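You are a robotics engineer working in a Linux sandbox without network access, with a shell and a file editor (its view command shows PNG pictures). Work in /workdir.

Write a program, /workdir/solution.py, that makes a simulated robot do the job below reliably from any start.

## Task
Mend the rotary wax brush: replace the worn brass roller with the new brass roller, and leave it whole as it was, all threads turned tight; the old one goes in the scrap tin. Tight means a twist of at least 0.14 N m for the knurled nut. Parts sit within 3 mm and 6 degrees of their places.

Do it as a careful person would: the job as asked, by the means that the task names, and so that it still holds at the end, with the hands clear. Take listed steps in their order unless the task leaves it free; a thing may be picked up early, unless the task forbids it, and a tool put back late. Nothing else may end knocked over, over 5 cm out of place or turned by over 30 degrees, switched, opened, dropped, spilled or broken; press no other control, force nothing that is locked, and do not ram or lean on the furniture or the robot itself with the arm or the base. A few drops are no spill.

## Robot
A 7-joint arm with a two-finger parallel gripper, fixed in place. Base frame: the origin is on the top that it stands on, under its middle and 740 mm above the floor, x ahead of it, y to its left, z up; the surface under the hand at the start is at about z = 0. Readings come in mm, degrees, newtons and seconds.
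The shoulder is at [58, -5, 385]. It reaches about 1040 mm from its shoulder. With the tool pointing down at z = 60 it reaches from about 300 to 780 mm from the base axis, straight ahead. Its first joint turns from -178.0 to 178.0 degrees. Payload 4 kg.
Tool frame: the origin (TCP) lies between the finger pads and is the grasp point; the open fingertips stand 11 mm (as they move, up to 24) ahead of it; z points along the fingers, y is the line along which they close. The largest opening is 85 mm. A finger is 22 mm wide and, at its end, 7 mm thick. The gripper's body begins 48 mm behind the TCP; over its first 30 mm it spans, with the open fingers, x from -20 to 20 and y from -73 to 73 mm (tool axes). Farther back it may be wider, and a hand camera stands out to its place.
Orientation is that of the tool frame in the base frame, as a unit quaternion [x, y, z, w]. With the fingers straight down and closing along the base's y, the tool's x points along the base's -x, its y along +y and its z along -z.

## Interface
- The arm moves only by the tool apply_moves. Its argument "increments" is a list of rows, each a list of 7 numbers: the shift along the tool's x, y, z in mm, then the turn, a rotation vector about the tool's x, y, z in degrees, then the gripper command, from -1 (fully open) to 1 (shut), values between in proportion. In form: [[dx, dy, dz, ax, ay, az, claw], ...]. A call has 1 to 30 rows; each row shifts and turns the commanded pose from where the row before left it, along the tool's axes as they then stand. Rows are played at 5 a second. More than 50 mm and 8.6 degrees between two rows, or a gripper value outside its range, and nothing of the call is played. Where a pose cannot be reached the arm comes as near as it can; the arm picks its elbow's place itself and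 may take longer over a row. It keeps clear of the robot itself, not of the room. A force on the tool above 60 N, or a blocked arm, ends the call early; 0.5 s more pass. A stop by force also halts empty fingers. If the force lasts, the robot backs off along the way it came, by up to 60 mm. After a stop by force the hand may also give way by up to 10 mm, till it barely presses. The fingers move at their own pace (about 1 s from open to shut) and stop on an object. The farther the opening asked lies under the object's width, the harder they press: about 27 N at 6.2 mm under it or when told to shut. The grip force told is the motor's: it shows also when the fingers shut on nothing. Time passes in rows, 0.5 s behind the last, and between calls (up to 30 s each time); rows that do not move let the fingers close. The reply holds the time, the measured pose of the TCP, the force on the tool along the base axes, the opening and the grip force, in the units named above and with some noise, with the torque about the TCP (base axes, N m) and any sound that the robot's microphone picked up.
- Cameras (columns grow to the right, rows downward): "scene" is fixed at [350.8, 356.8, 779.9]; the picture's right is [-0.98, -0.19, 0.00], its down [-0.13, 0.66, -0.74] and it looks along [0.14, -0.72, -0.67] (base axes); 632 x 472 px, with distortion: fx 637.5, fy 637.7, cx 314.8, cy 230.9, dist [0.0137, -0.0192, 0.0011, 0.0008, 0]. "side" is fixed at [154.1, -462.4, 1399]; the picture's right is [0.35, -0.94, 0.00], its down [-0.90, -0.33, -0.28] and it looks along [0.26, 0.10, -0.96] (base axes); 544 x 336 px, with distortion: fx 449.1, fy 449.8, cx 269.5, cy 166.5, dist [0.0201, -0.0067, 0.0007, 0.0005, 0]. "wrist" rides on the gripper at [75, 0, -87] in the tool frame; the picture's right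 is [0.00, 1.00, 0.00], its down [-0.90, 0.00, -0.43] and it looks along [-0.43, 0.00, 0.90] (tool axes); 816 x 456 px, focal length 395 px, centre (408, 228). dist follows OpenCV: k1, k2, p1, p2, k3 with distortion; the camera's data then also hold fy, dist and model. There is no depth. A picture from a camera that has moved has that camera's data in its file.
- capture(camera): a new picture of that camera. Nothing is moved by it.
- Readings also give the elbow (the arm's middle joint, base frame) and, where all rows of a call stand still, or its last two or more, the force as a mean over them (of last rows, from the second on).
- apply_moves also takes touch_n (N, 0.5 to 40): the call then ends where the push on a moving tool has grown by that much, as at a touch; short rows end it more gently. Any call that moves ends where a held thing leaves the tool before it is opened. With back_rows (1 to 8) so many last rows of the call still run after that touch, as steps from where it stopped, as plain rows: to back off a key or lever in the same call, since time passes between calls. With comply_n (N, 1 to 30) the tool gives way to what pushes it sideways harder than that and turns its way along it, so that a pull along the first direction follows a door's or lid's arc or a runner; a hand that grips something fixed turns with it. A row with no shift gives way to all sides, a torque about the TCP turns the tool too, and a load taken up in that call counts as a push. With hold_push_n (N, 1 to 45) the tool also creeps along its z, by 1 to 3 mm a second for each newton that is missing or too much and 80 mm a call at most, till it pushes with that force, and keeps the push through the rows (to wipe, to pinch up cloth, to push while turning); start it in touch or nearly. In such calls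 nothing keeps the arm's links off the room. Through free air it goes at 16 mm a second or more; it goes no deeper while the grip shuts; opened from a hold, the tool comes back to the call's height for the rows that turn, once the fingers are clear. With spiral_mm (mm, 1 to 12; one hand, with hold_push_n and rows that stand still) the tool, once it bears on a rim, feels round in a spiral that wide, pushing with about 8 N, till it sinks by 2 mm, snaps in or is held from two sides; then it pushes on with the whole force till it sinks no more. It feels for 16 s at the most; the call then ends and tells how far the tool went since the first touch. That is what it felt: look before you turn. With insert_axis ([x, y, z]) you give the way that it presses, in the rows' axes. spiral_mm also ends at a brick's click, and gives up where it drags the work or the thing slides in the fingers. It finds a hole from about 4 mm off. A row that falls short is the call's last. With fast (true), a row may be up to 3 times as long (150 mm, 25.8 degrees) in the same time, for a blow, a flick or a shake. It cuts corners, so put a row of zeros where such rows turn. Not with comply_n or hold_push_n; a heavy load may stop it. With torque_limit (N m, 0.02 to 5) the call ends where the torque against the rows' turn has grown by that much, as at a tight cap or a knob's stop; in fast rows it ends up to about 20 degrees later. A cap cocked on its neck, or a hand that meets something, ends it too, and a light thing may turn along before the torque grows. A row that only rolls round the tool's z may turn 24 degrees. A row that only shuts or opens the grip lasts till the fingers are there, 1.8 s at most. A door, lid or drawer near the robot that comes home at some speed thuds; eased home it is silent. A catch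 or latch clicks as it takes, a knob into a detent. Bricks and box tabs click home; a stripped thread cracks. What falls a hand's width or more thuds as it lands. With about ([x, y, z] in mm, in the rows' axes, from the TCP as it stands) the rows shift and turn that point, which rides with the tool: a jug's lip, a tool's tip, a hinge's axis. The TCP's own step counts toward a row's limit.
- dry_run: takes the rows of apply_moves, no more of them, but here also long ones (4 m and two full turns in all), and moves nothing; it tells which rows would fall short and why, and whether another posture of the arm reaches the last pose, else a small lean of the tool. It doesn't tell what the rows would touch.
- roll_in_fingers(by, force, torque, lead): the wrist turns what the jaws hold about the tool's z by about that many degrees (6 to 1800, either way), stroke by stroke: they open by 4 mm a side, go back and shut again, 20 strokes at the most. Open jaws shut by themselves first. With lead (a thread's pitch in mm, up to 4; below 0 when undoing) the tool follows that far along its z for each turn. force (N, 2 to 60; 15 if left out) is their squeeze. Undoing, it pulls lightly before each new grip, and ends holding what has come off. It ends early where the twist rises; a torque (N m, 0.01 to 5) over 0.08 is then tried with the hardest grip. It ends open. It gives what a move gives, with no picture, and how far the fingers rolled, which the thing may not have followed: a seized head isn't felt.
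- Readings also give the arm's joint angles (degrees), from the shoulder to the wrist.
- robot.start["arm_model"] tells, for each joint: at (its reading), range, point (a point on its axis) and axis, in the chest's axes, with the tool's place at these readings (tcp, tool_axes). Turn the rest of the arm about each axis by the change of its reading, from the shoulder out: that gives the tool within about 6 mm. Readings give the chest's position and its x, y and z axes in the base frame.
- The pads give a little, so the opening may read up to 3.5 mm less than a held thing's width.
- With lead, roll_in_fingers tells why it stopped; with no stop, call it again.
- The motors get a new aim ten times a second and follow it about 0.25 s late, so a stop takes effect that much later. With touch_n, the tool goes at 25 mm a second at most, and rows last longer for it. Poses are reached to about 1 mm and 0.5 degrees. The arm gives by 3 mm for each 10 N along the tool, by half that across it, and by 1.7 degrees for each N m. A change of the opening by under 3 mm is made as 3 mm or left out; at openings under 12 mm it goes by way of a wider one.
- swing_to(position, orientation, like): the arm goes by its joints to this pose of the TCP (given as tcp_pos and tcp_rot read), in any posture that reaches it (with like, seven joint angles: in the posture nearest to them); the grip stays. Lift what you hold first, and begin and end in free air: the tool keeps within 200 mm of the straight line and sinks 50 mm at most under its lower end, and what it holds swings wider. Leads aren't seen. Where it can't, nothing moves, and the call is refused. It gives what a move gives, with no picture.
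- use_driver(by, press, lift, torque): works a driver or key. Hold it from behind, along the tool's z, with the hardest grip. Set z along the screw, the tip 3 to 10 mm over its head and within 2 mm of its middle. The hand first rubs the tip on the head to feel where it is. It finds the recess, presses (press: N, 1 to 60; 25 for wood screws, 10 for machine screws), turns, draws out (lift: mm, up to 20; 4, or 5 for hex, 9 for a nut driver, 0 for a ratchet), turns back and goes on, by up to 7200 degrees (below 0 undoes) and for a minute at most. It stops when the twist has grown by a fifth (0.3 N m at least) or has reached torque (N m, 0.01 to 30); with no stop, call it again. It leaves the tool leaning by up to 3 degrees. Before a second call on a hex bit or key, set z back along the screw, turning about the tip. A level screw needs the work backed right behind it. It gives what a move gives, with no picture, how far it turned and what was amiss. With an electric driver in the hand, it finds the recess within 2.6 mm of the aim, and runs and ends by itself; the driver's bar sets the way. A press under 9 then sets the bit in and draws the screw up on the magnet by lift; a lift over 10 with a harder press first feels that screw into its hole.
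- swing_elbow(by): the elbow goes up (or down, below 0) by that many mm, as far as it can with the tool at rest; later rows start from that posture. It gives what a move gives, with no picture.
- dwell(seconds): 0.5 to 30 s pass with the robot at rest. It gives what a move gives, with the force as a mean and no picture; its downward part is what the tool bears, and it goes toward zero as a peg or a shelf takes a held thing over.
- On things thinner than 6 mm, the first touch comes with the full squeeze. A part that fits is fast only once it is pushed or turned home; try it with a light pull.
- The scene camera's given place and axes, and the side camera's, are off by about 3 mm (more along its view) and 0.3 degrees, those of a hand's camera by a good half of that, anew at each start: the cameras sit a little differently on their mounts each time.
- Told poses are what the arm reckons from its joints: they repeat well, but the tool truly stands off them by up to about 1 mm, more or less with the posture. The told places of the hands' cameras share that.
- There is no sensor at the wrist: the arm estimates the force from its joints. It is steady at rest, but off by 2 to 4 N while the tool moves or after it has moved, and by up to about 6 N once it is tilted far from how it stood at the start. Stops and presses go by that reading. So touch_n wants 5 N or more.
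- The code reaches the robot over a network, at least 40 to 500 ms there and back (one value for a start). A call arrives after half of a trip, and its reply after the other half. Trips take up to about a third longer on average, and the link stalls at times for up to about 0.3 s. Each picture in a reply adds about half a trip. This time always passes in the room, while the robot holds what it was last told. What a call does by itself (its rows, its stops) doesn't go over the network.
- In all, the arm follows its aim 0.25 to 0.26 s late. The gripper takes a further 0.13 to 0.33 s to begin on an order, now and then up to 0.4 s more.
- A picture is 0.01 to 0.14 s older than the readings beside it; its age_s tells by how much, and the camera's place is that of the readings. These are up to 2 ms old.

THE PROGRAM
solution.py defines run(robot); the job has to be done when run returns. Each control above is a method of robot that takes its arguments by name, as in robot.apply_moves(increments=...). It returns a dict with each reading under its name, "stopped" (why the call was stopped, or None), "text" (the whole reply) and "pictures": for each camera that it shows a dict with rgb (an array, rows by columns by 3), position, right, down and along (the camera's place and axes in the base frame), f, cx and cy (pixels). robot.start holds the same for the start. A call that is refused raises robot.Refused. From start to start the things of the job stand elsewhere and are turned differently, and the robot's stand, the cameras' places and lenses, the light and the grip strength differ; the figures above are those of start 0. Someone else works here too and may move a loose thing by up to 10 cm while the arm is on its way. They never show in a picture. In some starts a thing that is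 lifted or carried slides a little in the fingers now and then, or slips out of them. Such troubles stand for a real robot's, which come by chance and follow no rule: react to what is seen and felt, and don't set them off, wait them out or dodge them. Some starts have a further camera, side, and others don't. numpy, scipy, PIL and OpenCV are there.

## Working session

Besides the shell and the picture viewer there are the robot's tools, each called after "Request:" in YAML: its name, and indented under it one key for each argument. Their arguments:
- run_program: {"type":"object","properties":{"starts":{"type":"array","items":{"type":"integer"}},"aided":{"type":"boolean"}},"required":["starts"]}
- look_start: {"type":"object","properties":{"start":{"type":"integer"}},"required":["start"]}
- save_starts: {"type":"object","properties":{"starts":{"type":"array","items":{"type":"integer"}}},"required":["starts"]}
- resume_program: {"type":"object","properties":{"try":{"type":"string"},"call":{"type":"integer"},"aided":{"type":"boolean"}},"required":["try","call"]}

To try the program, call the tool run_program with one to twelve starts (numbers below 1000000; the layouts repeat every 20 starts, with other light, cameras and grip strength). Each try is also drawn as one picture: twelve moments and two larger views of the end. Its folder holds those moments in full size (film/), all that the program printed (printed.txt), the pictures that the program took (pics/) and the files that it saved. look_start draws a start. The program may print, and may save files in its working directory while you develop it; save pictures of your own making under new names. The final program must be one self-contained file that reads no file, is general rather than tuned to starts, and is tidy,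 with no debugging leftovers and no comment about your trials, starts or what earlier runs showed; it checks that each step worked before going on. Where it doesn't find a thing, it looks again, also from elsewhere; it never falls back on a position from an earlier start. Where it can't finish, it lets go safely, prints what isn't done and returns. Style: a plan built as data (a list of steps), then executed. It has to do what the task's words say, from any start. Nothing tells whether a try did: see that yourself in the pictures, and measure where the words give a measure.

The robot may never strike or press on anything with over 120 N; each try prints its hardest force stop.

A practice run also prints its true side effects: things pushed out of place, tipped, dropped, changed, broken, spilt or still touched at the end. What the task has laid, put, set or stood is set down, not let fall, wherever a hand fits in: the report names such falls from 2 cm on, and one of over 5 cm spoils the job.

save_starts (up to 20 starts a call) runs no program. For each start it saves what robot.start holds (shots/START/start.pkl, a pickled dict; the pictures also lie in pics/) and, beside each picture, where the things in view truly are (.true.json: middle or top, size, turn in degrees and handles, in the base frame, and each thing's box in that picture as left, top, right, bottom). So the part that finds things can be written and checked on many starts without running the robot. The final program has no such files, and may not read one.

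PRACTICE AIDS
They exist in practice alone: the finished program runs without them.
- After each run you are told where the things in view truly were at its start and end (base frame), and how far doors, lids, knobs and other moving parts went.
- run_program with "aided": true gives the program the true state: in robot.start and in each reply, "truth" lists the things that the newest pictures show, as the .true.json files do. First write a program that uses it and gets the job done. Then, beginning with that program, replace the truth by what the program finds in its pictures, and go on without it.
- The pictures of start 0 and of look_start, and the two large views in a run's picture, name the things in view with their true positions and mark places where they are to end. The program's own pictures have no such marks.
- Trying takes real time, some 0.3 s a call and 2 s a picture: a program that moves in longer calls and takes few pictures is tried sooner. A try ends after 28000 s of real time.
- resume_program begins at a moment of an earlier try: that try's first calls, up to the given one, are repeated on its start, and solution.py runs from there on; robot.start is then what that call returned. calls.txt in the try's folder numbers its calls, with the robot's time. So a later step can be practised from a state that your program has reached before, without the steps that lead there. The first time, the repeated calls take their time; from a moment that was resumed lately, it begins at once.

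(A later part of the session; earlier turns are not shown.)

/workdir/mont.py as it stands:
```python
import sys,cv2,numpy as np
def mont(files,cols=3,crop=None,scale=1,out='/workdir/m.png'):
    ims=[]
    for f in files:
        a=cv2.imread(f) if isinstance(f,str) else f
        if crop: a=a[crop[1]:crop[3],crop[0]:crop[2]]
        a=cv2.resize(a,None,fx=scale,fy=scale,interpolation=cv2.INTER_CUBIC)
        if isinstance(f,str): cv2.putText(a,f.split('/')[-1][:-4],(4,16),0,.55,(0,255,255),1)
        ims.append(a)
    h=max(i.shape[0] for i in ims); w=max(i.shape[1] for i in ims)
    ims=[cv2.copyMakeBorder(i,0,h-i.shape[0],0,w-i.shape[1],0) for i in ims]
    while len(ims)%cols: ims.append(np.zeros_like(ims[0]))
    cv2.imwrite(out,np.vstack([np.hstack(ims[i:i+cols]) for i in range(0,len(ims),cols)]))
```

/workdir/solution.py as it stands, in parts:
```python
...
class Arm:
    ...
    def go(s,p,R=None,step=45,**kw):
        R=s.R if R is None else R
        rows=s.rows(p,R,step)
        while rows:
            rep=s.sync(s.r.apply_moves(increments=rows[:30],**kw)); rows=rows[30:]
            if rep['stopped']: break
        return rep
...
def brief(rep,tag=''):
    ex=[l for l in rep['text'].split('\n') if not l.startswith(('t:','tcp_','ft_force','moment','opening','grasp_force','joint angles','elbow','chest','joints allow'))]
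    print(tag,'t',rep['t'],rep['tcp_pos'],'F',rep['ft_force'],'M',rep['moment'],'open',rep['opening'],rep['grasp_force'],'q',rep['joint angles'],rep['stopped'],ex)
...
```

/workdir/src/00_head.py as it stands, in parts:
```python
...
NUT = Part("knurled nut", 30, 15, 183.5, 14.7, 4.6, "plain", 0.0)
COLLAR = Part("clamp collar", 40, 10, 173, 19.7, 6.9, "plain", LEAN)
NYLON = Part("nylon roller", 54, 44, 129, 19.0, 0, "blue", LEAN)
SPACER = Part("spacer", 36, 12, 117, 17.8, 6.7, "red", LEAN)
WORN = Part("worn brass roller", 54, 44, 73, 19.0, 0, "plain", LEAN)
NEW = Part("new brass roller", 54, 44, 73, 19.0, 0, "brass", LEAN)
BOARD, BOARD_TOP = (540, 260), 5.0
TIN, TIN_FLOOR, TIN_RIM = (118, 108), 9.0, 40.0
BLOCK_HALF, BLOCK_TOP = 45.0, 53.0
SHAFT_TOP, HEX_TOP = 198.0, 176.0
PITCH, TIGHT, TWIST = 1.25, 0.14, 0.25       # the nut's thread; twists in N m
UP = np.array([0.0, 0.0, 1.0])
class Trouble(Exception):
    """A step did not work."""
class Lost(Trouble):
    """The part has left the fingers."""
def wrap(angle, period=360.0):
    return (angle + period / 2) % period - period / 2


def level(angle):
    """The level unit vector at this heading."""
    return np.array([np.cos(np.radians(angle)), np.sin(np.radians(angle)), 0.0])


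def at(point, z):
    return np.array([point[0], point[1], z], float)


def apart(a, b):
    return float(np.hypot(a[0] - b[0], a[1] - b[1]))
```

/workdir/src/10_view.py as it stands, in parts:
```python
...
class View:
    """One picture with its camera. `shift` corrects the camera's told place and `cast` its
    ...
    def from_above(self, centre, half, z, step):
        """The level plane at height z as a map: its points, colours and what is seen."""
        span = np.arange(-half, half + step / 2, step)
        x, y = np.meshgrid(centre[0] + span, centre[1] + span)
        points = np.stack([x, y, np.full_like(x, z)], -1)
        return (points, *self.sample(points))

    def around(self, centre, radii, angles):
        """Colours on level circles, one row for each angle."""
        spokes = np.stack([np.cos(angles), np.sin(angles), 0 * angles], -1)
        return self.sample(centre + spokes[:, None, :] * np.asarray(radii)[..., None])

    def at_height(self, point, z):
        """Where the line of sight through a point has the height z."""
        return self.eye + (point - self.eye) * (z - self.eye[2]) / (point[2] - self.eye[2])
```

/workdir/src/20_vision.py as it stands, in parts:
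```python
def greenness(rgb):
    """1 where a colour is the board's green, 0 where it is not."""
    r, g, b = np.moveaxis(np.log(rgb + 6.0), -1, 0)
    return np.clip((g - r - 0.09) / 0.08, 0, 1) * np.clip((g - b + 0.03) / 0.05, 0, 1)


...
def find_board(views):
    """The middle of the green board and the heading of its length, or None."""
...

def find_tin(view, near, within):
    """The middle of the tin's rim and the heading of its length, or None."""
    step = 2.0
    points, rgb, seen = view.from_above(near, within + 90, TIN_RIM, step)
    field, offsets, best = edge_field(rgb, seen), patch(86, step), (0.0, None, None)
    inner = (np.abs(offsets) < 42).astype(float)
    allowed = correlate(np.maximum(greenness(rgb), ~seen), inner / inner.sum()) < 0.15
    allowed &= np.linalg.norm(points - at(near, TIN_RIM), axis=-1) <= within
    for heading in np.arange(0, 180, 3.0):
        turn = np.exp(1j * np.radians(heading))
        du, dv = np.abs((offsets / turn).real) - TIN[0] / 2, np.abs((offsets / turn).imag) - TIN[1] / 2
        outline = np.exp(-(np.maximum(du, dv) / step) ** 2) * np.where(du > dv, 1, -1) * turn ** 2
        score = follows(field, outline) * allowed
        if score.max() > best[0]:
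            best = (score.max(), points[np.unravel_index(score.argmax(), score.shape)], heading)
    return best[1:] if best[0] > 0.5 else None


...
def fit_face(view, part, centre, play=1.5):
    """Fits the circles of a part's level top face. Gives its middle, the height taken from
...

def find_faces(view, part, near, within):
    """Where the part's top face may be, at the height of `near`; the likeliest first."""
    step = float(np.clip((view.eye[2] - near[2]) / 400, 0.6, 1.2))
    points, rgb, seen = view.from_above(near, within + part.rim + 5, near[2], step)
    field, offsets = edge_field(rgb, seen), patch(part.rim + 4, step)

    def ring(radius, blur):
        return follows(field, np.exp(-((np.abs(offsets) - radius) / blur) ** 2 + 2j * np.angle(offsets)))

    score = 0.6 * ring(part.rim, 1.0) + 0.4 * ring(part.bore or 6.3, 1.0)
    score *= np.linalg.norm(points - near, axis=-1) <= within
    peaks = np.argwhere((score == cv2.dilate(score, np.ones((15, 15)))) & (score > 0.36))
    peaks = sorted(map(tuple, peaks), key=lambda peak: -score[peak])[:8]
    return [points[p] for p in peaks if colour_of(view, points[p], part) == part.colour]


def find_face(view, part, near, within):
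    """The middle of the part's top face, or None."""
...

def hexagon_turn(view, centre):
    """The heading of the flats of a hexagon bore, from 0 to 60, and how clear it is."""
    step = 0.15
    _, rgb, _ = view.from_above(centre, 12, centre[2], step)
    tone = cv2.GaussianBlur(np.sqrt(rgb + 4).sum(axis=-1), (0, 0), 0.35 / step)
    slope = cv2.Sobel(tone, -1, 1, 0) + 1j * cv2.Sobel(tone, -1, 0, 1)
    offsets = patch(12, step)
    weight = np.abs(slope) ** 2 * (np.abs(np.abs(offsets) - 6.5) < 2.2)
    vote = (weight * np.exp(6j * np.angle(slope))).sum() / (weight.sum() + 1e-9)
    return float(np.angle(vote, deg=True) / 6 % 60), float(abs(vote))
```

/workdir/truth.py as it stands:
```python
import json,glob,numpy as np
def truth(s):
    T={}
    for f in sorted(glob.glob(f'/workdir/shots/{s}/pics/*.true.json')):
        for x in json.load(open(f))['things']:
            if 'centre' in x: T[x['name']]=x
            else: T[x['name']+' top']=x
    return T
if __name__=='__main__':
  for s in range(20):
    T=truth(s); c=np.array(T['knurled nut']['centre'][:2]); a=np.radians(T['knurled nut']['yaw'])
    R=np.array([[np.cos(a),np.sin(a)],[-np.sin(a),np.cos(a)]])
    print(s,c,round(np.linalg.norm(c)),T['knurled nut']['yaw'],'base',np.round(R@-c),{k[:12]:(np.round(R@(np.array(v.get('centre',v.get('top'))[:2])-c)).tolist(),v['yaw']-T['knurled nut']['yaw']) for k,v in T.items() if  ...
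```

```bash
cd /workdir; cat > v4.py <<'E'
import pickle
for f in ['00_head','10_view','20_vision']: exec(open(f'src/{f}.py').read())
from mont import mont
ims=[]
for s,cam in [(6,'scene'),(12,'side'),(7,'side'),(17,'wrist')]:
    d=pickle.load(open(f'shots/{s}/start.pkl','rb')); V=View(d['pictures'][cam])
    P,im,ok=V.from_above((0,0),360,100,2); im=np.clip(im*ok[...,None],0,255).astype(np.uint8)[::-1,:,::-1].copy()
    for k in range(30,361,50): cv2.line(im,(k,176),(k,184),(0,255,255)); cv2.line(im,(176,k),(184,k),(0,255,255))
    ims.append(im)
mont(ims,4)
E
python3 v4.py
```

```text
(no output)
```

View /workdir/m.png

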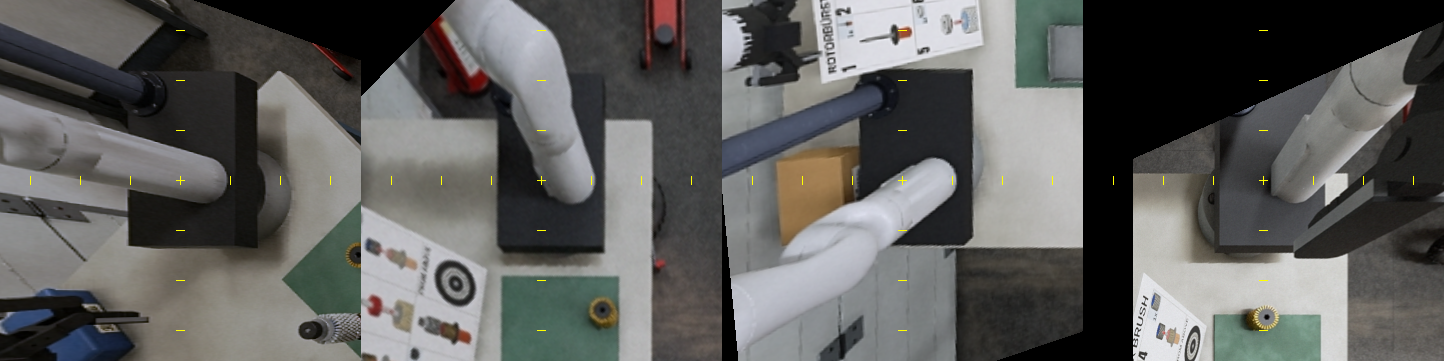

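```bash
cd /workdir; cat > src/30_arm.py <<'E'


# ---------------------------------------------------------------- the arm

def tool_axes(heading, lean):
    """Fingers down, then leaning towards the camera's side, which faces `heading`."""
    heading, lean = np.broadcast_arrays(heading, lean)
    angles = np.stack([heading, 0 * heading + 180.0, lean], -1)
    return Rotation.from_euler("ZXY", angles, degrees=True).as_matrix()


def fingertip(opening):
    """How far the fingertips stand ahead of the TCP."""
    return np.sqrt(57.5 ** 2 - (opening / 2 - 5.5) ** 2) - 33.0


def hand_spheres(opening):
    """The hand, its camera and the wrist as spheres: x, y, z and radius in the tool frame."""
    half, tip = opening / 2, fingertip(opening)
    pairs = [(0, half + 2, tip - 9, 12), (0, half + 7, tip - 32, 15), (0, half + 11, -38, 19),
             (0, 52, -64, 23), (0, 20, -66, 22), (62, 26, -160, 36), (84, 8, -102, 24)]
    body = [(0, 0, -110, 44), (0, 0, -155, 48), (0, 0, -205, 48), (0, 0, -255, 52), (0, 0, -310, 70)]
    return np.array(body + pairs + [(x, -y, z, r) for x, y, z, r in pairs], float)


def box(centre, heading, half_length, half_width, top, rounding=0.0):
    """An obstacle that stands on the table; a cylinder is a box that is all rounding."""
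    return (centre[0], centre[1], heading, half_length, half_width, top, rounding)


def clearance(spheres, boxes):
    """The least gap between each set of spheres (..., n, 4) and any of the boxes."""
    x, y, heading, half_length, half_width, top, rounding = np.array(boxes, float).T
    s = spheres[..., None]
    flat = (s[..., 0, :] - x + 1j * (s[..., 1, :] - y)) * np.exp(-1j * np.radians(heading))
    du, dv = np.abs(flat.real) - half_length, np.abs(flat.imag) - half_width
    side = np.hypot(np.maximum(du, 0), np.maximum(dv, 0)) + np.minimum(np.maximum(du, dv), 0) - rounding
    over = s[..., 2, :] - top
    gap = np.hypot(np.maximum(side, 0), np.maximum(over, 0)) + np.minimum(np.maximum(side, over), 0)
    return (gap - s[..., 3, :]).min(axis=(-1, -2))


class Arm:
    """Moves the tool to poses given by place, heading and lean, and keeps track of its aim."""

    def __init__(self, robot):
        self.robot, self.claw = robot, -1.0
        model = robot.start["arm_model"]
        points = np.array(model["point"], float)
        self.shoulder = at(points[0], robot.start["chest position"][2] + points[1][2])
        self.upper, self.fore, self.hand = (float(np.linalg.norm(a - b)) for a, b in (
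            (points[3], points[1]), (points[5], points[3]), (np.array(model["tcp"]), points[5])))
        self.limits = np.array(model["range"], float)
        self.adopt(robot.start)

    def adopt(self, reply):
        """Takes the measured pose for the aim, as after a call that chose its own end."""
        self.reply = reply
        self.aim, self.axes = self.place, Rotation.from_quat(reply["tcp_rot"]).as_matrix()
        return reply

    @property
    def place(self):
        return np.array(self.reply["tcp_pos"], float)

    @property
    def opening(self):
        return self.reply["opening"]

    @property
    def heading(self):
        return float(np.degrees(np.arctan2(self.axes[0, 1], -self.axes[1, 1])))

    @property
    def lean(self):
        return float(np.degrees(np.arctan2(self.axes[2, 0], -self.axes[2, 2])))

    def joints(self, places, axes):
        """Joint angles for these poses with the elbow straight up."""
        reach = places - self.hand * axes[..., 2] - self.shoulder
        length = np.linalg.norm(reach, axis=-1)
        swivel = np.arctan2(reach[..., 1], reach[..., 0])
        bend = np.arccos(np.clip((length ** 2 - self.upper ** 2 - self.fore ** 2) / (2 * self.upper * self.fore), -1, 1))
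        lift = np.arccos(reach[..., 2] / length) - np.arctan2(self.fore * np.sin(bend), self.upper + self.fore * np.cos(bend))
        forearm = Rotation.from_euler("ZY", np.stack([swivel, lift + bend], -1).reshape(-1, 2)).as_matrix()
        w = (forearm.transpose(0, 2, 1) @ axes.reshape(-1, 3, 3)).reshape(axes.shape)
        wrist = (-np.arctan2(w[..., 1, 2], w[..., 0, 2]), np.arccos(np.clip(w[..., 2, 2], -1, 1)),
                 np.arctan2(w[..., 2, 1], w[..., 2, 0]))
        return np.degrees(np.stack([swivel, lift, 0 * lift, bend, *wrist], -1))

    def ease(self, places, axes):
        """How many degrees these poses stay clear of joint ends and of a straight elbow or wrist."""
        q = self.joints(places, axes)
        ends = np.minimum(q - self.limits[:, 0], self.limits[:, 1] - q) - [0, 0, 0, 0, 60, 0, 15]
        return np.minimum(ends.min(axis=-1), np.minimum(q[..., 3] - 12, q[..., 5] - 5))

    def path(self, place, heading, lean, step):
        """Waypoints to a pose. The hand turns the way its last joint has room for, and
        straightens up on the way if that is easier to reach."""
        now, then = self.reply["joint angles"], self.joints(place, tool_axes(heading, lean))
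        turn = wrap(heading - self.heading)
        if abs(turn) > 20:
            hint = then[6] - now[6] + then[0] - self.joints(self.aim, self.axes)[0]
            turn = hint + wrap(turn - hint)
        options = []
        for dip in (0.0, 0.5, 1.0) if abs(turn) > 20 else (0.0,):
            swing = abs(turn) + abs(lean - self.lean) + np.pi * dip * max(lean, self.lean)
            count = max(1, int(np.ceil(max(np.linalg.norm(place - self.aim) / step, swing / 7.5))))
            t = np.arange(1, count + 1) / count
            places = self.aim + t[:, None] * (place - self.aim)
            axes = tool_axes(self.heading + t * turn, (self.lean + t * (lean - self.lean)) * (1 - dip * np.sin(np.pi * t)))
            options.append((min(self.ease(places, axes).min(), 8.0) - dip, places, axes))
        return max(options, key=lambda option: option[0])[1:]

    def go(self, place, heading=None, lean=None, step=40.0, **options):
        """Moves in rows of `step`. Says whether the arm went all the way without a stop."""
        heading, lean = self.heading if heading is None else heading, self.lean if lean is None else lean
        places, axes = self.path(np.asarray(place, float), heading, lean, step)
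        for first in range(0, len(places), 30):
            rows = []
            for p, a in zip(places[first:first + 30], axes[first:first + 30]):
                turn = Rotation.from_matrix(self.axes.T @ a).as_rotvec(degrees=True)
                rows.append([*map(float, (p - self.aim) @ self.axes), *map(float, turn), self.claw])
                self.aim, self.axes = p, a
            self.reply = self.robot.apply_moves(increments=rows, **options)
            if self.reply["stopped"] or np.linalg.norm(self.place - self.aim) > 4:
                self.adopt(self.reply)
                return False
        return True

    def trim(self):
        """In free air, takes out what the measured place differs from the aim."""
        for _ in range(3):
            error = self.aim - self.place
            if np.linalg.norm(error) < 0.55:
                break
            self.reply = self.robot.apply_moves(increments=[[*map(float, 0.8 * error @ self.axes), 0, 0, 0, self.claw]])

    def swing(self, place, heading, lean):
        """Goes by the joints into the elbow-up posture, or by rows where that is refused."""
        axes = tool_axes(heading, lean)
        try:
            self.adopt(self.robot.swing_to(position=place.tolist(), like=self.joints(place, axes).tolist(),
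                                           orientation=Rotation.from_matrix(axes).as_quat().tolist()))
        except self.robot.Refused:
            pass
        return self.go(place, heading, lean)

    def fingers(self, opening):
        self.claw = float(np.clip(1 - 2 * opening / 85.0, -1, 1))
        self.reply = self.robot.apply_moves(increments=[[0, 0, 0, 0, 0, 0, self.claw]])

    def rest(self, seconds=0.6):
        """The mean force on the tool at rest."""
        self.reply = self.robot.dwell(seconds=seconds)
        return np.array(self.reply["ft_force"], float)

    def roll(self, **options):
        reply = self.adopt(self.robot.roll_in_fingers(**options))
        self.claw = 1.0 if reply["grasp_force"] > 3 else 1 - 2 * reply["opening"] / 85.0
        return reply
E
cat > src/40_job.py <<'E'


# ---------------------------------------------------------------- the job

HEADINGS = np.arange(-180.0, 180.0, 10.0)
HIGH = SHAFT_TOP + 64.0      # TCP height at which a held roller passes over the brush
LOOK = 100.0                 # TCP height at which the open hand passes over loose parts


def grip_offset(part, heading):
    """From the middle of a part's underside to the TCP that grips it. Rollers are taken near
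    their top, flat parts with the lowest corner of the fingers just clear of what they lie on."""
    if part.bore == 0:
        return at(0 * level(heading), part.height - 4.0)
    tip, s, c = fingertip(part.width), np.sin(np.radians(part.lean)), np.cos(np.radians(part.lean))
    return at(-level(heading) * (tip * s - 11 * c) * (part.lean > 0), 2.2 + tip * c + 11 * s)


class Job:
    """The steps of the job, and what is known of the scene."""

    def __init__(self, robot):
        self.robot, self.arm = robot, Arm(robot)
        self.shift, self.cast = np.zeros(3), None    # the wrist camera's error, in tool axes, and its tint
        self.axis = self.along = self.tin = self.flats = None
        self.loose = {}          # part -> middle of its underside, for parts that lie about
        self.seats = {}          # seat height -> where a part there was seen on the shaft
        self.held = None
        self.offset = None       # from the held part's underside to the TCP, in tool axes

    # ---- seeing and planning

    def look(self):
        picture = self.robot.capture(camera="wrist")["pictures"]["wrist"]
        return View(picture, self.arm.axes @ self.shift, self.cast)

    def obstacles(self, without=None, brush=True):
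        """The robot's stand, the slope of the leaflet behind the board, and all that is on the board."""
        behind = level(self.along + 90)
        boxes = [box((20, 43), 0, 112, 178, 105), box((-50, 165), 0, 0, 0, 900, 45)]
        boxes += [box(self.axis + behind * (front + 100), self.along, 340, 100, top)
                  for front, top in ((155, 70), (190, 140), (225, 210), (260, 270))]
        if brush:
            boxes += [box(self.axis, self.along, BLOCK_HALF, BLOCK_HALF, BLOCK_TOP),
                      box(self.axis, 0, 0, 0, 75, 40), box(self.axis, 0, 0, 0, SHAFT_TOP, 27)]
        if without != "tin":
            boxes.append(box(self.tin[0], self.tin[1], TIN[0] / 2, TIN[1] / 2, TIN_RIM))
        return boxes + [box(foot, 0, 0, 0, foot[2] + part.height, part.width / 2)
                        for part, foot in self.loose.items() if part != without]

    def rate(self, part, foot, boxes, headings=HEADINGS):
        """Rates the headings with which the hand could hold a part that stands at `foot`."""
        axes = tool_axes(headings, part.lean)
        places = foot + np.array([grip_offset(part, h) for h in headings])
        spheres = hand_spheres(part.width + 16)
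        centres = places[:, None] + spheres[:, :3] @ axes.transpose(0, 2, 1)
        gap = clearance(np.dstack([centres, np.tile(spheres[:, 3], (len(headings), 1))]), boxes)
        ease = np.minimum(self.arm.ease(places, axes), self.arm.ease(places * [1, 1, 0] + HIGH * UP, axes))
        return (np.minimum(gap, 22) + np.minimum(ease, 22) + 3 * np.minimum(gap - 4, 0)
                + 3 * np.minimum(ease - 6, 0) - 0.03 * np.abs(wrap(headings - self.arm.heading)))

    def best_heading(self, part, foot, boxes, headings=HEADINGS):
        return float(headings[self.rate(part, foot, boxes, headings).argmax()])

    def viewing_heading(self, place, lean):
        """An easy heading for a pose high over the board."""
        ease = self.arm.ease(np.tile(place, (len(HEADINGS), 1)), tool_axes(HEADINGS, lean))
        return float(HEADINGS[(np.minimum(ease, 30) - 0.03 * np.abs(wrap(HEADINGS - self.arm.heading))).argmax()])

    def free_spot(self, part, view):
        """A place on the board with room for the part and the hand, and a heading for it."""
        boxes, choices = self.obstacles(part), []
        for u in np.arange(-240, 241, 20.0):
            for v in np.arange(-100, 101, 20.0):
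                foot = at(self.axis + u * level(self.along) + v * level(self.along + 90), BOARD_TOP)
                gap = clearance(np.array([[*foot, part.width / 2]]), boxes)
                if gap < 22:
                    continue
                rgb, seen = view.around(foot, np.arange(0, 36, 5.0), np.arange(0, 6.2, 0.4))
                rating = self.rate(part, foot, boxes)
                score = rating.max() + 0.3 * min(gap, 55) - 0.03 * np.hypot(u, v) - 0.1 * max(abs(v) - 70, 0)
                choices.append((score + 12 * np.mean(greenness(rgb) * seen) ** 4, foot, HEADINGS[rating.argmax()]))
        if not choices:
            raise Trouble(f"there is no room on the board for the {part.name}")
        return max(choices, key=lambda choice: choice[0])[1:]

    def update_loose(self, view):
        for part, foot in self.loose.items():
            face = find_face(view, part, foot + part.height * UP, 130)
            if face is not None:
                self.loose[part] = at(view.at_height(face, foot[2] + part.height), foot[2])

    # ---- moving

    def holds(self):
        return abs(self.arm.opening - self.held.width) < 4.5 and self.arm.reply["grasp_force"] > 3

    def check_grip(self):
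        if self.held and not self.holds():
            raise Lost(f"the {self.held.name} has left the fingers")

    def go(self, place, heading=None, lean=None, step=40.0):
        """A move through free air."""
        arrived = self.arm.go(place, heading, lean, step)
        self.check_grip()
        if not arrived:
            raise Trouble(f"the arm stopped on its way: {self.arm.reply['stopped'] or 'out of reach'}")

    def travel(self, place, heading, lean):
        """Up, over the brush and down again."""
        height = max(HIGH, place[2])
        if self.arm.aim[2] < HIGH - 1:
            self.go(at(self.arm.aim, HIGH))
        if abs(self.arm.reply["joint angles"][2]) > 45:
            self.arm.adopt(self.robot.swing_elbow(by=300))
        self.go(at(place, height), heading, lean)
        if place[2] < height:
            self.go(place)

    def feel(self, place, step=4.0, push=7.0):
        """A slow move that ends at a touch. Says whether it got to the place."""
        heading, lean = self.arm.heading, self.arm.lean
        arrived = self.arm.go(place, heading, lean, step, touch_n=push)
        self.check_grip()
        return arrived

    def grip(self, part, foot):
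        """Goes down over a part that stands at `foot`, and shuts the fingers on it."""
        offset = grip_offset(part, self.arm.heading)
        self.go(at(foot + offset, self.arm.aim[2]))
        self.arm.trim()
        if not self.feel(foot + offset, 5.0) and self.arm.place[2] > foot[2] + offset[2] + 2:
            self.go(self.arm.aim + 25 * UP, step=10)
            raise Trouble(f"the fingers met something above the {part.name}")
        self.arm.trim()
        self.arm.fingers(part.width - 9)
        self.held, self.offset = part, (self.arm.place - foot) @ self.arm.axes
        self.check_grip()

    def let_go(self):
        part, self.held = self.held, None
        self.arm.fingers(part.width + 16)

    def held_foot(self):
        """Where the held part's underside should be."""
        return self.arm.place - self.arm.axes @ self.offset

    def see_held(self):
        """Measures where the part sits in the fingers. Gives the picture and its top face."""
        part, view = self.held, self.look()
        expected = self.held_foot() + part.height * UP
        face = find_face(view, part, expected, 14)
        if face is None:
            raise Trouble(f"the {part.name} does not sit level in the fingers")
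        if abs(face[2] - expected[2]) < 1.5:
            face = view.at_height(face, expected[2])
        self.offset = (self.arm.place - face + part.height * UP) @ self.arm.axes
        return view, face

    def move_held(self, foot, heading):
        """The TCP's place when the held part stands at `foot`."""
        return foot + tool_axes(heading, self.held.lean) @ self.offset

    def set_down(self, foot, heading):
        """Lowers the held part until it stands at `foot`, and lets go."""
        part, place = self.held, self.move_held(foot, heading)
        self.travel(place + 58 * UP, heading, part.lean)
        self.feel(place + 6 * UP, 5.0)
        self.feel(place - 3 * UP, 1.5, 6.0)
        if self.arm.place[2] > place[2] + 9:
            self.go(at(place, HIGH))
            raise Trouble(f"the {part.name} met something on its way down")
        self.let_go()
        self.loose[part] = foot
        self.go(at(place, LOOK), step=20)

    # ---- the steps

    def survey(self):
        """Finds the board, and on it the brush, the tin and the new roller."""
        self.arm.fingers(85)
        fixed = [View(p) for name, p in self.robot.start["pictures"].items() if name != "wrist"]
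        board = find_board(fixed)
        if board is None:
            raise Trouble("the work board was not found")
        middle, along = board
        place = at(middle, 400)
        heading = min((along + 90, along - 90), key=lambda h: -self.arm.ease(place, tool_axes(h, 15.0)))
        self.arm.swing(place, heading, 15.0)
        view = self.look()
        self.cast = view.cast
        nut = find_face(view, NUT, at(middle, NUT.seat + NUT.height), 70)
        if nut is None:
            raise Trouble("the brush was not found")
        self.axis = at(view.at_height(nut, NUT.seat + NUT.height), 0)
        self.tin = find_tin(view, self.axis, 300)
        if self.tin is None:
            raise Trouble("the scrap tin was not found")
        self.along = along if (self.axis - self.tin[0]) @ level(along) > 0 else along + 180
        roller = find_face(view, NEW, at(self.axis + 150 * level(self.along), BOARD_TOP + NEW.height), 220)
        if roller is None:
            raise Trouble("the new roller was not found")
        self.loose[NEW] = at(view.at_height(roller, BOARD_TOP + NEW.height), BOARD_TOP)

    def calibrate(self):
        """Looks at the nut from three sides, which gives the shaft's axis and the camera's error."""
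        top, outward = NUT.seat + NUT.height, np.degrees(np.arctan2(self.axis[1], self.axis[0]))
        side = np.sign(wrap(self.arm.heading - outward)) or 1.0
        left, right = [], []
        for turn in (100, -100, 0):
            self.go(at(self.axis, top + 42), outward + side * turn, 0.0)
            face = find_face(self.look(), NUT, at(self.axis, top), 15)
            if face is None:
                raise Trouble("the nut was not seen from all sides")
            left.append(np.hstack([np.eye(3)[:, :2], -self.arm.axes]))
            right.append(face - top * UP)
        solution = np.linalg.lstsq(np.vstack(left), np.concatenate(right), rcond=None)[0]
        if np.abs(np.vstack(left) @ solution - np.concatenate(right)).max() > 1.5:
            raise Trouble("the views of the nut disagree")
        self.axis, self.shift = at(solution, 0), self.shift + solution[2:]

    def unscrew(self, part):
        self.arm.fingers(part.width + 16)
        self.go(at(self.axis, part.seat) + grip_offset(part, 0), lean=0.0, step=8)
        for _ in range(6):
            self.go(at(self.axis, self.arm.aim[2]), lean=0.0)
            self.arm.trim()
            reply = self.arm.roll(by=-1800, force=30, torque=0.8, lead=-PITCH)
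            if reply["grasp_force"] > 3:
                break
        else:
            raise Trouble(f"the {part.name} does not come off")
        self.held, self.offset = part, grip_offset(part, 0) @ self.arm.axes
        self.go(at(self.arm.aim, HIGH), step=10)

    def lift_off(self, part):
        """Takes the topmost part off the shaft."""
        foot = at(self.axis, part.seat)
        heading = self.best_heading(part, foot, self.obstacles(brush=False))
        self.arm.fingers(part.width + 16)
        self.travel(at(foot + grip_offset(part, heading), HIGH), heading, part.lean)
        self.go(at(self.arm.aim, max(foot[2] + grip_offset(part, heading)[2] + 30, 190)))
        view, top = self.look(), foot + part.height * UP
        face, share = fit_face(view, part, top)
        if share > 0.4 and apart(face, top) < 3 and part != WORN:
            top = view.at_height(face, top[2])
        if part == NYLON:
            self.flats = hexagon_turn(view, top)[0]
        self.seats[part.seat] = at(top, part.seat)
        self.grip(part, at(top, part.seat))
        if not self.feel(self.move_held(at(top, SHAFT_TOP + 6), heading), 5.0, 25.0):
            raise Trouble(f"the {part.name} sticks on the shaft")

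    def park(self, part):
        self.go(at(self.arm.aim, HIGH + 50))
        view, _ = self.see_held()
        self.update_loose(view)
        self.set_down(*self.free_spot(part, view))

    def scrap(self, part):
        self.go(at(self.arm.aim, HIGH + 50))
        self.tin = find_tin(self.look(), self.tin[0], 120) or self.tin
        foot = at(self.tin[0], TIN_FLOOR)
        self.set_down(foot, self.best_heading(part, foot, self.obstacles("tin")))

    def fetch(self, part):
        """Picks a part up from the board."""
        foot = self.loose[part]
        heading = self.best_heading(part, foot, self.obstacles(part))
        self.arm.fingers(part.width + 16)
        self.travel(at(foot + grip_offset(part, heading), LOOK), heading, part.lean)
        view = self.look()
        face = find_face(view, part, foot + part.height * UP, 110)
        if face is None:
            raise Trouble(f"the {part.name} is not where it was")
        self.loose[part] = at(view.at_height(face, foot[2] + part.height), foot[2])
        if apart(self.loose[part], foot) > 10:
            return self.fetch(part)
        self.grip(part, self.loose[part])
        del self.loose[part]
        self.go(self.arm.aim + 15 * UP, step=8)

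    def fit(self, part):
        """Slides the held part down the shaft onto its seat."""
        foot, headings = at(self.axis, part.seat), HEADINGS
        view, face = self.see_held()
        if part.bore == 0:
            headings = self.arm.heading + self.flats - hexagon_turn(view, face)[0] + np.arange(0, 360, 60.0)
        heading = self.best_heading(part, foot, self.obstacles(brush=False), headings)
        self.travel(self.move_held(at(foot, SHAFT_TOP + 10), heading), heading, part.lean)
        view, face = self.see_held()
        if part.bore == 0:
            heading += wrap(self.flats - hexagon_turn(view, face)[0], 60)
        self.go(self.move_held(at(foot, SHAFT_TOP + 4), heading), heading)
        self.arm.trim()
        seated = self.move_held(foot, heading)
        if self.feel(seated + 6 * UP, 3.0, 9.0):
            self.feel(seated - 3 * UP, 1.5, 7.0)
        if self.arm.place[2] > seated[2] + 2.5:
            raise Trouble(f"the {part.name} does not go down the shaft")
        self.let_go()
        self.go(at(self.arm.aim, 225), step=15)
        self.look()

    def screw_on(self, part):
        outward = np.degrees(np.arctan2(self.axis[1], self.axis[0]))
        self.travel(self.move_held(at(self.axis, SHAFT_TOP + 10), outward), outward, 0.0)
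        self.see_held()
        self.go(self.move_held(at(self.axis, SHAFT_TOP + 3), outward))
        self.arm.trim()
        self.feel(self.move_held(at(self.axis, part.seat), outward), 1.5, 6.0)
        self.look()
        self.held = None
        for _ in range(6):
            reply = self.arm.roll(by=1800, force=20, torque=TWIST, lead=PITCH)
            self.look()
            if reply["stopped"]:
                break
            self.go(at(self.axis, self.arm.aim[2]), lean=0.0)

    def withdraw(self):
        self.go(at(self.arm.aim, HIGH + 60), step=15)
        self.look()


PLAN = [
    ("find the brush, the tin and the new roller", Job.survey),
    ("measure the brush's axis", Job.calibrate),
    ("unscrew the nut", Job.unscrew, NUT),
    ("set the nut aside", Job.park, NUT),
    ("lift the collar off", Job.lift_off, COLLAR),
    ("set the collar aside", Job.park, COLLAR),
    ("lift the nylon roller off", Job.lift_off, NYLON),
    ("set the nylon roller aside", Job.park, NYLON),
    ("lift the spacer off", Job.lift_off, SPACER),
    ("set the spacer aside", Job.park, SPACER),
    ("lift the worn roller off", Job.lift_off, WORN),
    ("put the worn roller in the tin", Job.scrap, WORN),
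    ("pick up the new roller", Job.fetch, NEW),
    ("fit the new roller", Job.fit, NEW),
    ("pick up the spacer", Job.fetch, SPACER),
    ("fit the spacer", Job.fit, SPACER),
    ("pick up the nylon roller", Job.fetch, NYLON),
    ("fit the nylon roller", Job.fit, NYLON),
    ("pick up the collar", Job.fetch, COLLAR),
    ("fit the collar", Job.fit, COLLAR),
    ("pick up the nut", Job.fetch, NUT),
    ("screw the nut tight", Job.screw_on, NUT),
    ("take the hand away", Job.withdraw),
]


def run(robot):
    job = Job(robot)
    for index, (what, step, *parts) in enumerate(PLAN):
        try:
            step(job, *parts)
        except Trouble as trouble:
            print(f"Stopped: {trouble}. Not done: " + "; ".join(step[0] for step in PLAN[index:]) + ".")
            return
    print("The brush is mended.")
E
cat > src/90_debug.py <<'E'


# ---- development hooks (never part of the final file)
import pickle as _pk, traceback as _tb, sys as _sys
_run = run
class _Proxy:
    def __init__(s, r):
        s._r = r; s.start = r.start; s.Refused = r.Refused; s.n = 0; s.log = open('log.txt', 'w'); s.job = None
    def __getattr__(s, name):
        f = getattr(s._r, name)
        def call(**kw):
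            who = []; fr = _sys._getframe(1)
            while fr and fr.f_code.co_name not in ('run',): who.append(fr.f_code.co_name); fr = fr.f_back
            who = '/'.join(w for w in reversed(who) if w not in ('wrapped', 'call'))
            try: rep = f(**kw)
            except s.Refused as e:
                print('   REFUSED', name, who, e); s.log.write(f'REFUSED {name} {who} {e}\n'); raise
            s.n += 1
            ex = [l for l in rep['text'].split('\n') if not l.startswith(('t:', 'tcp_', 'ft_force', 'moment', 'opening', 'grasp_force', 'joint angles', 'elbow', 'chest', 'joints allow', 'mean force', 'stops so far'))]
            ex = [l.split('; the commanded pose')[0].replace('the force on the tool changed by as much as was asked', 'TOUCH') for l in ex]
            k = {a: (len(b) if a == 'increments' else np.round(b, 2).tolist() if a != 'camera' else b) for a, b in kw.items()}
            if name == 'capture':
                fn = f'c{s.n:03d}'
                j = s.job
                _pk.dump({'pic': rep['pictures'][kw['camera']], 'truth': rep.get('truth'), 'who': who, 'tcp': j.arm.place, 'axes': j.arm.axes, 'shift': j.shift, 'cast': j.cast, 'held': j.held and j.held.name, 'step': s.step}, open(fn + '.pkl', 'wb'))
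                t = {x['name'].replace(' roller', '').replace('brass', '').replace('brush ', '').split()[-1]: (*x['centre'], x['yaw'], x['tilt']) for x in rep.get('truth') or [] if 'centre' in x and x['name'] not in ('brush work board', 'wax brush leaflet')}
                s.log.write(f"{s.n} {who} capture {kw['camera']} " + ' '.join(f"{a}({','.join(str(int(v)) for v in b)})" for a, b in t.items()) + '\n')
            else:
                s.log.write(f"{s.n} t{rep.get('t')} {who} {name} {k} p{rep.get('tcp_pos')} F{rep.get('ft_force')} Mz{rep.get('moment',[0,0,0])[2]} o{rep.get('opening')}/{rep.get('grasp_force')} q{[round(v) for v in rep.get('joint angles',[])]} {ex or ''}\n")
            s.log.flush()
            return rep
        return call
def _note(*a):
    _P.log.write('   # ' + ' '.join(str(np.round(x, 2).tolist()) if isinstance(x, (np.ndarray, float, np.floating)) else str(x) for x in a) + '\n')
def _spy(name, show):
    f = globals()[name]
    def wrapped(*a, **k):
        r = f(*a, **k); _note(name, *show(a, r)); return r
    globals()[name] = wrapped
_spy('find_face', lambda a, r: (a[1].name, 'near', a[2], '->', None if r is None else r - a[2]))
_spy('hexagon_turn', lambda a, r: r)
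_spy('find_tin', lambda a, r: r or (None,))
def run(robot):
    global _P, PLAN
    _P = _Proxy(robot); _P.step = ''
    init = Job.__init__
    def wrapped(self, r):
        _P.job = self; init(self, r)
    Job.__init__ = wrapped
    def traced(what, f):
        def wrapped(job, *a):
            _P.step = what
            _pk.dump({k: v for k, v in _state(job).items()}, open(f'state_{_P.n:03d}.pk', 'wb'))
            _P.log.write(f'== {what} (call {_P.n})\n')
            try: return f(job, *a)
            except Exception as e:
                _note('RAISED', type(e).__name__, e); print('  ', what, '->', type(e).__name__, e, 'call', _P.n); raise
            finally: _note('axis', job.axis, 'shift', job.shift, 'flats', job.flats, {p.name[:6]: np.round(v, 1).tolist() for p, v in job.loose.items()})
        wrapped.__name__ = f.__name__
        return wrapped
    PLAN = [(w, traced(w, f), *a) for w, f, *a in PLAN]
    _run(_P)
def _state(job):
    def conv(v):
        if isinstance(v, Part): return ('PART', v.name)
        if isinstance(v, dict): return {conv(a): conv(b) for a, b in v.items()}
        if isinstance(v, list): return [conv(a) for a in v]
        return v
    d = {k: conv(v) for k, v in vars(job).items() if k not in ('robot', 'arm')}
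    d['_arm'] = (job.arm.aim, job.arm.axes, job.arm.claw, job.robot.start.get('arm_model'))
    return d
E
cat > build.sh <<'E'
#!/bin/sh
cd /workdir
cat src/00_head.py src/10_view.py src/20_vision.py src/30_arm.py src/40_job.py > solution.py
[ "$1" = "dbg" ] && cat src/90_debug.py >> solution.py
python3 -m py_compile solution.py
E
chmod +x build.sh; ./build.sh; cat > k1.py <<'E'
import pickle,time
exec(open('solution.py').read())
from truth import truth
class Rb: pass
for s in range(20):
    r=Rb(); r.start=pickle.load(open(f'shots/{s}/start.pkl','rb')); J=Job(r); T=truth(s)
    J.axis=at(T['knurled nut']['centre'],0); J.along=T['knurled nut']['yaw']; J.tin=(np.array(T['scrap tin top']['top']),J.along); J.loose[NEW]=at(T['new brass roller']['centre'],5)
    if s in (6,7,12): print(np.round(J.arm.joints(J.arm.aim,J.arm.axes)),r.start['joint angles'],J.arm.heading,J.arm.lean)
    V=View(r.start['pictures']['side']); o=[]; t=time.time()
    def uv(p): return (int(round((p-J.axis)@level(J.along))),int(round((p-J.axis)@level(J.along+90))))
    for p in (NUT,COLLAR,NYLON,SPACER):
        f,h=J.free_spot(p,V); o.append((uv(f),int(wrap(h-J.along)),int(J.rate(p,f,J.obstacles(p)).max()))); J.loose[p]=f
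    rn=J.rate(NEW,J.loose[NEW],J.obstacles(NEW)); rb=J.rate(WORN,at(J.axis,73),J.obstacles(brush=False)); rt=J.rate(WORN,at(J.tin[0],9),J.obstacles('tin'))
    print(s,o,'new',int(rn.max()),'brush',int(rb.max()),(rb>30).sum(),'tin',int(rt.max()),round(time.time()-t,1))
print(np.round(J.arm.joints(np.array([375.2,-290.2,280.5]),tool_axes(-135,40))))
E
python3 k1.py
```

```text
0 [((-80, -80), -175, 39), ((-120, 100), 75, 41), ((-200, 100), 95, 42), ((120, 40), 115, 28)] new 25 brush 29 0 tin 42 0.5
1 [((-80, -100), 120, 43), ((-120, 100), 80, 40), ((-200, 100), 100, 43), ((140, 60), 130, 28)] new 20 brush 36 10 tin 43 0.5
2 [((-80, -100), 115, 41), ((-120, 100), 75, 41), ((-200, 100), 95, 42), ((120, -60), 135, 29)] new 25 brush 29 0 tin 42 0.5
3 [((-80, -100), 115, 41), ((-120, 100), 75, 43), ((-200, 100), 95, 42), ((160, 0), 125, 28)] new 10 brush 35 9 tin 42 0.6
4 [((-80, -100), 115, 41), ((200, 60), 125, 29), ((-120, 100), 85, 42), ((0, -100), 105, 36)] new -5 brush 36 12 tin 42 0.5
5 [((-80, -100), 115, 41), ((200, 60), 125, 29), ((-120, 100), 85, 42), ((0, -100), 105, 36)] new 25 brush 36 12 tin 42 0.5
[ -45.   19.    0.   89.   -0.   72. -135.] [-42.0, 19.1, 4.0, 89.0, -1.4, 71.9, -133.8] 180.0 -0.11459152082900123
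6 [((-80, -100), 115, 41), ((120, 40), 115, 29), ((-140, 100), 65, 43), ((-240, 100), 95, 36)] new 25 brush 29 0 tin 42 0.4
[88.  8.  0. 92. -0. 80. 93.] [85.9, 8.1, -1.7, 92.2, 0.2, 79.5, 92.4] -179.88540836457958 -0.00011459155902601188
7 [((120, -60), 90, 43), ((160, 60), 80, 43), ((200, -80), 40, 42), ((60, -100), 60, 43)] new 42 brush 38 13 tin -2 0.4
8 [((100, -100), 0, 43), ((-80, -100), 120, 40), ((-120, 100), 100, 40), ((0, -100), 120, 40)] new 17 brush 41 16 tin 40 0.5
9 [((-80, -100), 115, 41), ((0, -100), 115, 39), ((-120, 100), 85, 42), ((80, -100), 115, 29)] new 0 brush 38 14 tin 41 0.5
10 [((-80, -100), 115, 41), ((-120, 100), 75, 42), ((-200, 100), 95, 42), ((180, -20), 135, 28)] new -19 brush 36 11 tin 42 0.5
11 [((-80, -100), 115, 41), ((-120, 100), 75, 38), ((-200, 100), 95, 42), ((220, -20), 155, 28)] new 28 brush 32 7 tin 42 0.5
[-130.   14.    0.   87.   -0.   79.  -50.] [-127.0, 14.1, 3.9, 86.8, -1.0, 79.1, -49.1] 180.0 0.0
12 [((-80, -100), 120, 43), ((-120, 100), 70, 42), ((140, 20), 100, 30), ((-240, 100), 100, 38)] new 22 brush 29 0 tin 44 0.5
13 [((-80, -100), 115, 41), ((200, 60), 125, 29), ((-120, 100), 85, 42), ((0, -100), 105, 36)] new -35 brush 36 12 tin 42 0.5
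14 [((80, -100), 0, 44), ((-80, -100), 130, 40), ((0, -100), 120, 38), ((200, 60), 170, 23)] new 25 brush 39 15 tin 40 0.5
15 [((-80, -100), 115, 41), ((-120, 100), 75, 41), ((140, 20), 115, 28), ((-240, 100), 95, 36)] new 26 brush 29 0 tin 42 0.5
16 [((-80, -100), 115, 41), ((120, 40), 125, 29), ((-140, 100), 75, 43), ((-240, 100), 95, 36)] new 25 brush 29 0 tin 42 0.5
17 [((-80, -80), -170, 41), ((-120, 100), 80, 40), ((-200, 100), 100, 43), ((0, -100), 90, 38)] new 25 brush 42 15 tin 43 0.6
18 [((-80, -100), 115, 41), ((-120, 100), 75, 37), ((-200, 100), 95, 42), ((0, -100), 105, 36)] new 5 brush 36 12 tin 42 0.4
19 [((-80, -100), 115, 41), ((120, -40), 135, 29), ((-180, 100), 85, 42), ((200, -100), 145, 25)] new 27 brush 15 0 tin 42 0.4
[ -18.   36.    0.   96.   37.   73. -136.]
```

```bash
cd /workdir; cat > k2.py <<'E'
import pickle,time
exec(open('solution.py').read())
from truth import truth
class Rb: pass
def parts(J,part,foot,boxes,lean):
    from dataclasses import replace
    part=replace(part,lean=lean)
    axes = tool_axes(HEADINGS, part.lean); places = foot + np.array([grip_offset(part, h) for h in HEADINGS])
    spheres = hand_spheres(part.width + 16); centres = places[:, None] + spheres[:, :3] @ axes.transpose(0, 2, 1)
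    gap = clearance(np.dstack([centres, np.tile(spheres[:, 3], (len(HEADINGS), 1))]), boxes)
    e1=J.arm.ease(places, axes); e2=J.arm.ease(places * [1, 1, 0] + HIGH * UP, axes)
    k=J.rate(part,foot,boxes).argmax()
    return f'h{int(wrap(HEADINGS[k]-J.along))} gap{gap[k]:.0f} e{e1[k]:.0f}/{e2[k]:.0f} q{np.round(J.arm.joints(places[k],axes[k])[3:]).astype(int).tolist()}'
for s in range(20):
    r=Rb(); r.start=pickle.load(open(f'shots/{s}/start.pkl','rb')); J=Job(r); T=truth(s)
    J.axis=at(T['knurled nut']['centre'],0); J.along=T['knurled nut']['yaw']; J.tin=(np.array(T['scrap tin top']['top']),J.along); J.loose[NEW]=at(T['new brass roller']['centre'],5)
    print(s,'new40',parts(J,NEW,J.loose[NEW],J.obstacles(NEW),40),'| new0',parts(J,NEW,J.loose[NEW],J.obstacles(NEW),0),'| brush',parts(J,WORN,at(J.axis,73),J.obstacles(brush=False),40), '| tin',parts(J,WORN,at(J.tin[0],9),J.obstacles('tin'),40) if s==7 else '')
E
python3 k2.py
```

```text
0 new40 h135 gap71 e6/7 q[139, 104, 40, 146] | new0 h45 gap58 e-65/10 q[136, -180, 4, 30] | brush h85 gap103 e9/21 q[97, 40, 59, -151] | tin 
1 new40 h130 gap24 e4/7 q[134, 79, 34, 156] | new0 h90 gap33 e-65/12 q[144, -180, 12, 62] | brush h100 gap103 e15/28 q[89, 42, 60, -145] | tin 
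2 new40 h105 gap55 e9/6 q[136, 81, 33, 151] | new0 h45 gap25 e-65/11 q[146, -180, 16, 43] | brush h85 gap104 e9/21 q[97, 40, 59, -151] | tin 
3 new40 h95 gap59 e2/18 q[93, 38, 56, -158] | new0 h55 gap35 e12/16 q[113, 0, 17, -144] | brush h85 gap99 e15/26 q[86, 39, 63, -145] | tin 
4 new40 h135 gap17 e-0/13 q[132, 113, 44, 160] | new0 h45 gap19 e7/20 q[120, 0, 12, -140] | brush h105 gap77 e17/30 q[89, 44, 59, -143] | tin 
5 new40 h155 gap138 e7/11 q[135, 96, 39, 153] | new0 h45 gap122 e-65/-15 q[135, -180, 2, 5] | brush h105 gap104 e17/30 q[89, 44, 59, -143] | tin 
6 new40 h135 gap73 e6/7 q[139, 104, 40, 145] | new0 h45 gap61 e-65/9 q[137, -180, 4, 29] | brush h85 gap104 e9/21 q[97, 40, 59, -151] | tin 
7 new40 h40 gap106 e34/34 q[46, -49, 55, 106] | new0 h90 gap91 e-12/-12 q[0, 0, 88, 111] | brush h60 gap108 e17/30 q[87, -43, 61, 143] | tin h10 gap101 e-1/14 q[132, -103, 41, -161]
8 new40 h110 gap28 e4/18 q[87, 35, 61, -156] | new0 h0 gap49 e14/19 q[110, 0, 19, 141] | brush h-60 gap49 e22/33 q[80, -42, 64, 138] | tin 
9 new40 h95 gap31 e-0/13 q[92, 32, 59, -160] | new0 h65 gap34 e8/16 q[117, 0, 13, -144] | brush h105 gap85 e18/29 q[82, 40, 64, -142] | tin 
10 new40 h135 gap15 e-3/11 q[134, 118, 46, 157] | new0 h45 gap32 e6/23 q[120, 0, 11, -137] | brush h95 gap66 e16/27 q[88, 42, 61, -144] | tin 
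11 new40 h135 gap51 e9/10 q[136, 94, 38, 151] | new0 h45 gap38 e-65/3 q[137, -180, 5, 23] | brush h105 gap103 e12/24 q[91, 40, 61, -148] | tin 
12 new40 h120 gap16 e7/7 q[138, 89, 35, 147] | new0 h90 gap30 e-65/12 q[144, -180, 13, 78] | brush h80 gap105 e8/22 q[100, 43, 56, -152] | tin 
13 new40 h145 gap12 e-7/11 q[134, 122, 47, 159] | new0 h45 gap28 e8/15 q[118, 0, 13, -145] | brush h105 gap61 e17/30 q[89, 44, 59, -143] | tin 
14 new40 h130 gap84 e7/20 q[83, 35, 62, -153] | new0 h0 gap101 e18/37 q[105, 0, 23, 123] | brush h-50 gap64 e19/31 q[81, -41, 64, 141] | tin 
15 new40 h-85 gap75 e8/9 q[137, -94, 37, -149] | new0 h45 gap91 e-65/-3 q[139, -180, 7, 17] | brush h85 gap104 e9/21 q[97, 40, 59, -151] | tin 
16 new40 h155 gap105 e7/10 q[136, 107, 42, 153] | new0 h55 gap60 e-2/3 q[129, 0, 3, -157] | brush h95 gap104 e9/22 q[98, 42, 57, -151] | tin 
17 new40 h110 gap43 e6/6 q[139, 100, 38, 143] | new0 h90 gap54 e-65/15 q[141, 180, 9, 96] | brush h90 gap104 e20/32 q[82, 43, 63, -140] | tin 
18 new40 h155 gap82 e1/13 q[133, 111, 43, 159] | new0 h55 gap55 e5/8 q[122, 0, 10, -152] | brush h105 gap104 e17/30 q[89, 44, 59, -143] | tin 
19 new40 h105 gap27 e8/8 q[137, 87, 35, 150] | new0 h45 gap22 e-65/13 q[143, -180, 11, 48] | brush h85 gap95 e3/15 q[100, 36, 59, -157] | tin 
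```

```bash
cd /workdir; sed -i 's/- \[0, 0, 0, 0, 60, 0, 15\]/- [0, 0, 0, 0, 35, 0, 0]/' src/30_arm.py; ./build.sh dbg
```

```text
(no output)
```

Request:
run_program:
  starts: [6]
  aided: true

```text
start 6: the program ran to its end; ended at 28 s after 10 calls; force stops 0; side effects: none; picture: runs/006_start6/film.png
truly, at the start (base frame, mm): new brass roller middle [310.0, -141.0, 27.0], turned 145.0 degrees; brush spacer middle [375.0, -290.0, 123.0], turned 135.0 degrees; nylon roller middle [375.0, -290.0, 151.0], turned 135.0 degrees; clamp collar middle [375.0, -290.0, 178.0], turned 135.0 degrees; knurled nut middle [375.0, -290.0, 191.0], turned 135.0 degrees; worn brass roller middle [375.0, -290.0, 95.0], turned 135.0 degrees; scrap tin top [516.0, -417.0, 9.0], turned 135.0 degrees; brush handle middle [375.0, -290.0, 102.0], turned 135.0 degrees; brush work board middle [375.0, -290.0, 27.0], turned 135.0 degrees; scrap tin middle [516.0, -417.0, 23.0], turned 135.0 degrees; wax brush leaflet middle [258.0, -579.0, 133.0], turned 144.0 degrees
truly, at the end (base frame, mm): new brass roller middle [310.0, -141.0, 27.0], turned 145.0 degrees; brush spacer middle [375.0, -290.0, 123.0], turned 135.0 degrees; nylon roller middle [375.0, -290.0, 151.0], turned 135.0 degrees; clamp collar middle [375.0, -290.0, 178.0], turned 135.0 degrees; knurled nut middle [375.0, -290.0, 191.0], turned 135.0 degrees; worn brass roller middle [375.0, -290.0, 95.0], turned 135.0 degrees; scrap tin top [516.0, -417.0, 9.0], turned 135.0 degrees; brush handle middle [375.0, -290.0, 102.0], turned 135.0 degrees; brush work board middle [375.0, -290.0, 27.0], turned 135.0 degrees; scrap tin middle [516.0, -417.0, 23.0], turned 135.0 degrees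; wax brush leaflet middle [258.0, -579.0, 133.0], turned 144.0 degrees
   measure the brush's axis -> Trouble the views of the nut disagree call 10
Stopped: the views of the nut disagree. Not done: measure the brush's axis; unscrew the nut; set the nut aside; lift the collar off; set the collar aside; lift the nylon roller off; set the nylon roller aside; lift the spacer off; set the spacer aside; lift the worn roller off; put the worn roller in the tin; pick up the new roller; fit the new roller; pick up the spacer; fit the spacer; pick up the nylon roller; fit the nylon roller; pick up the collar; fit the collar; pick up the nut; screw the nut tight; take the hand away.
```

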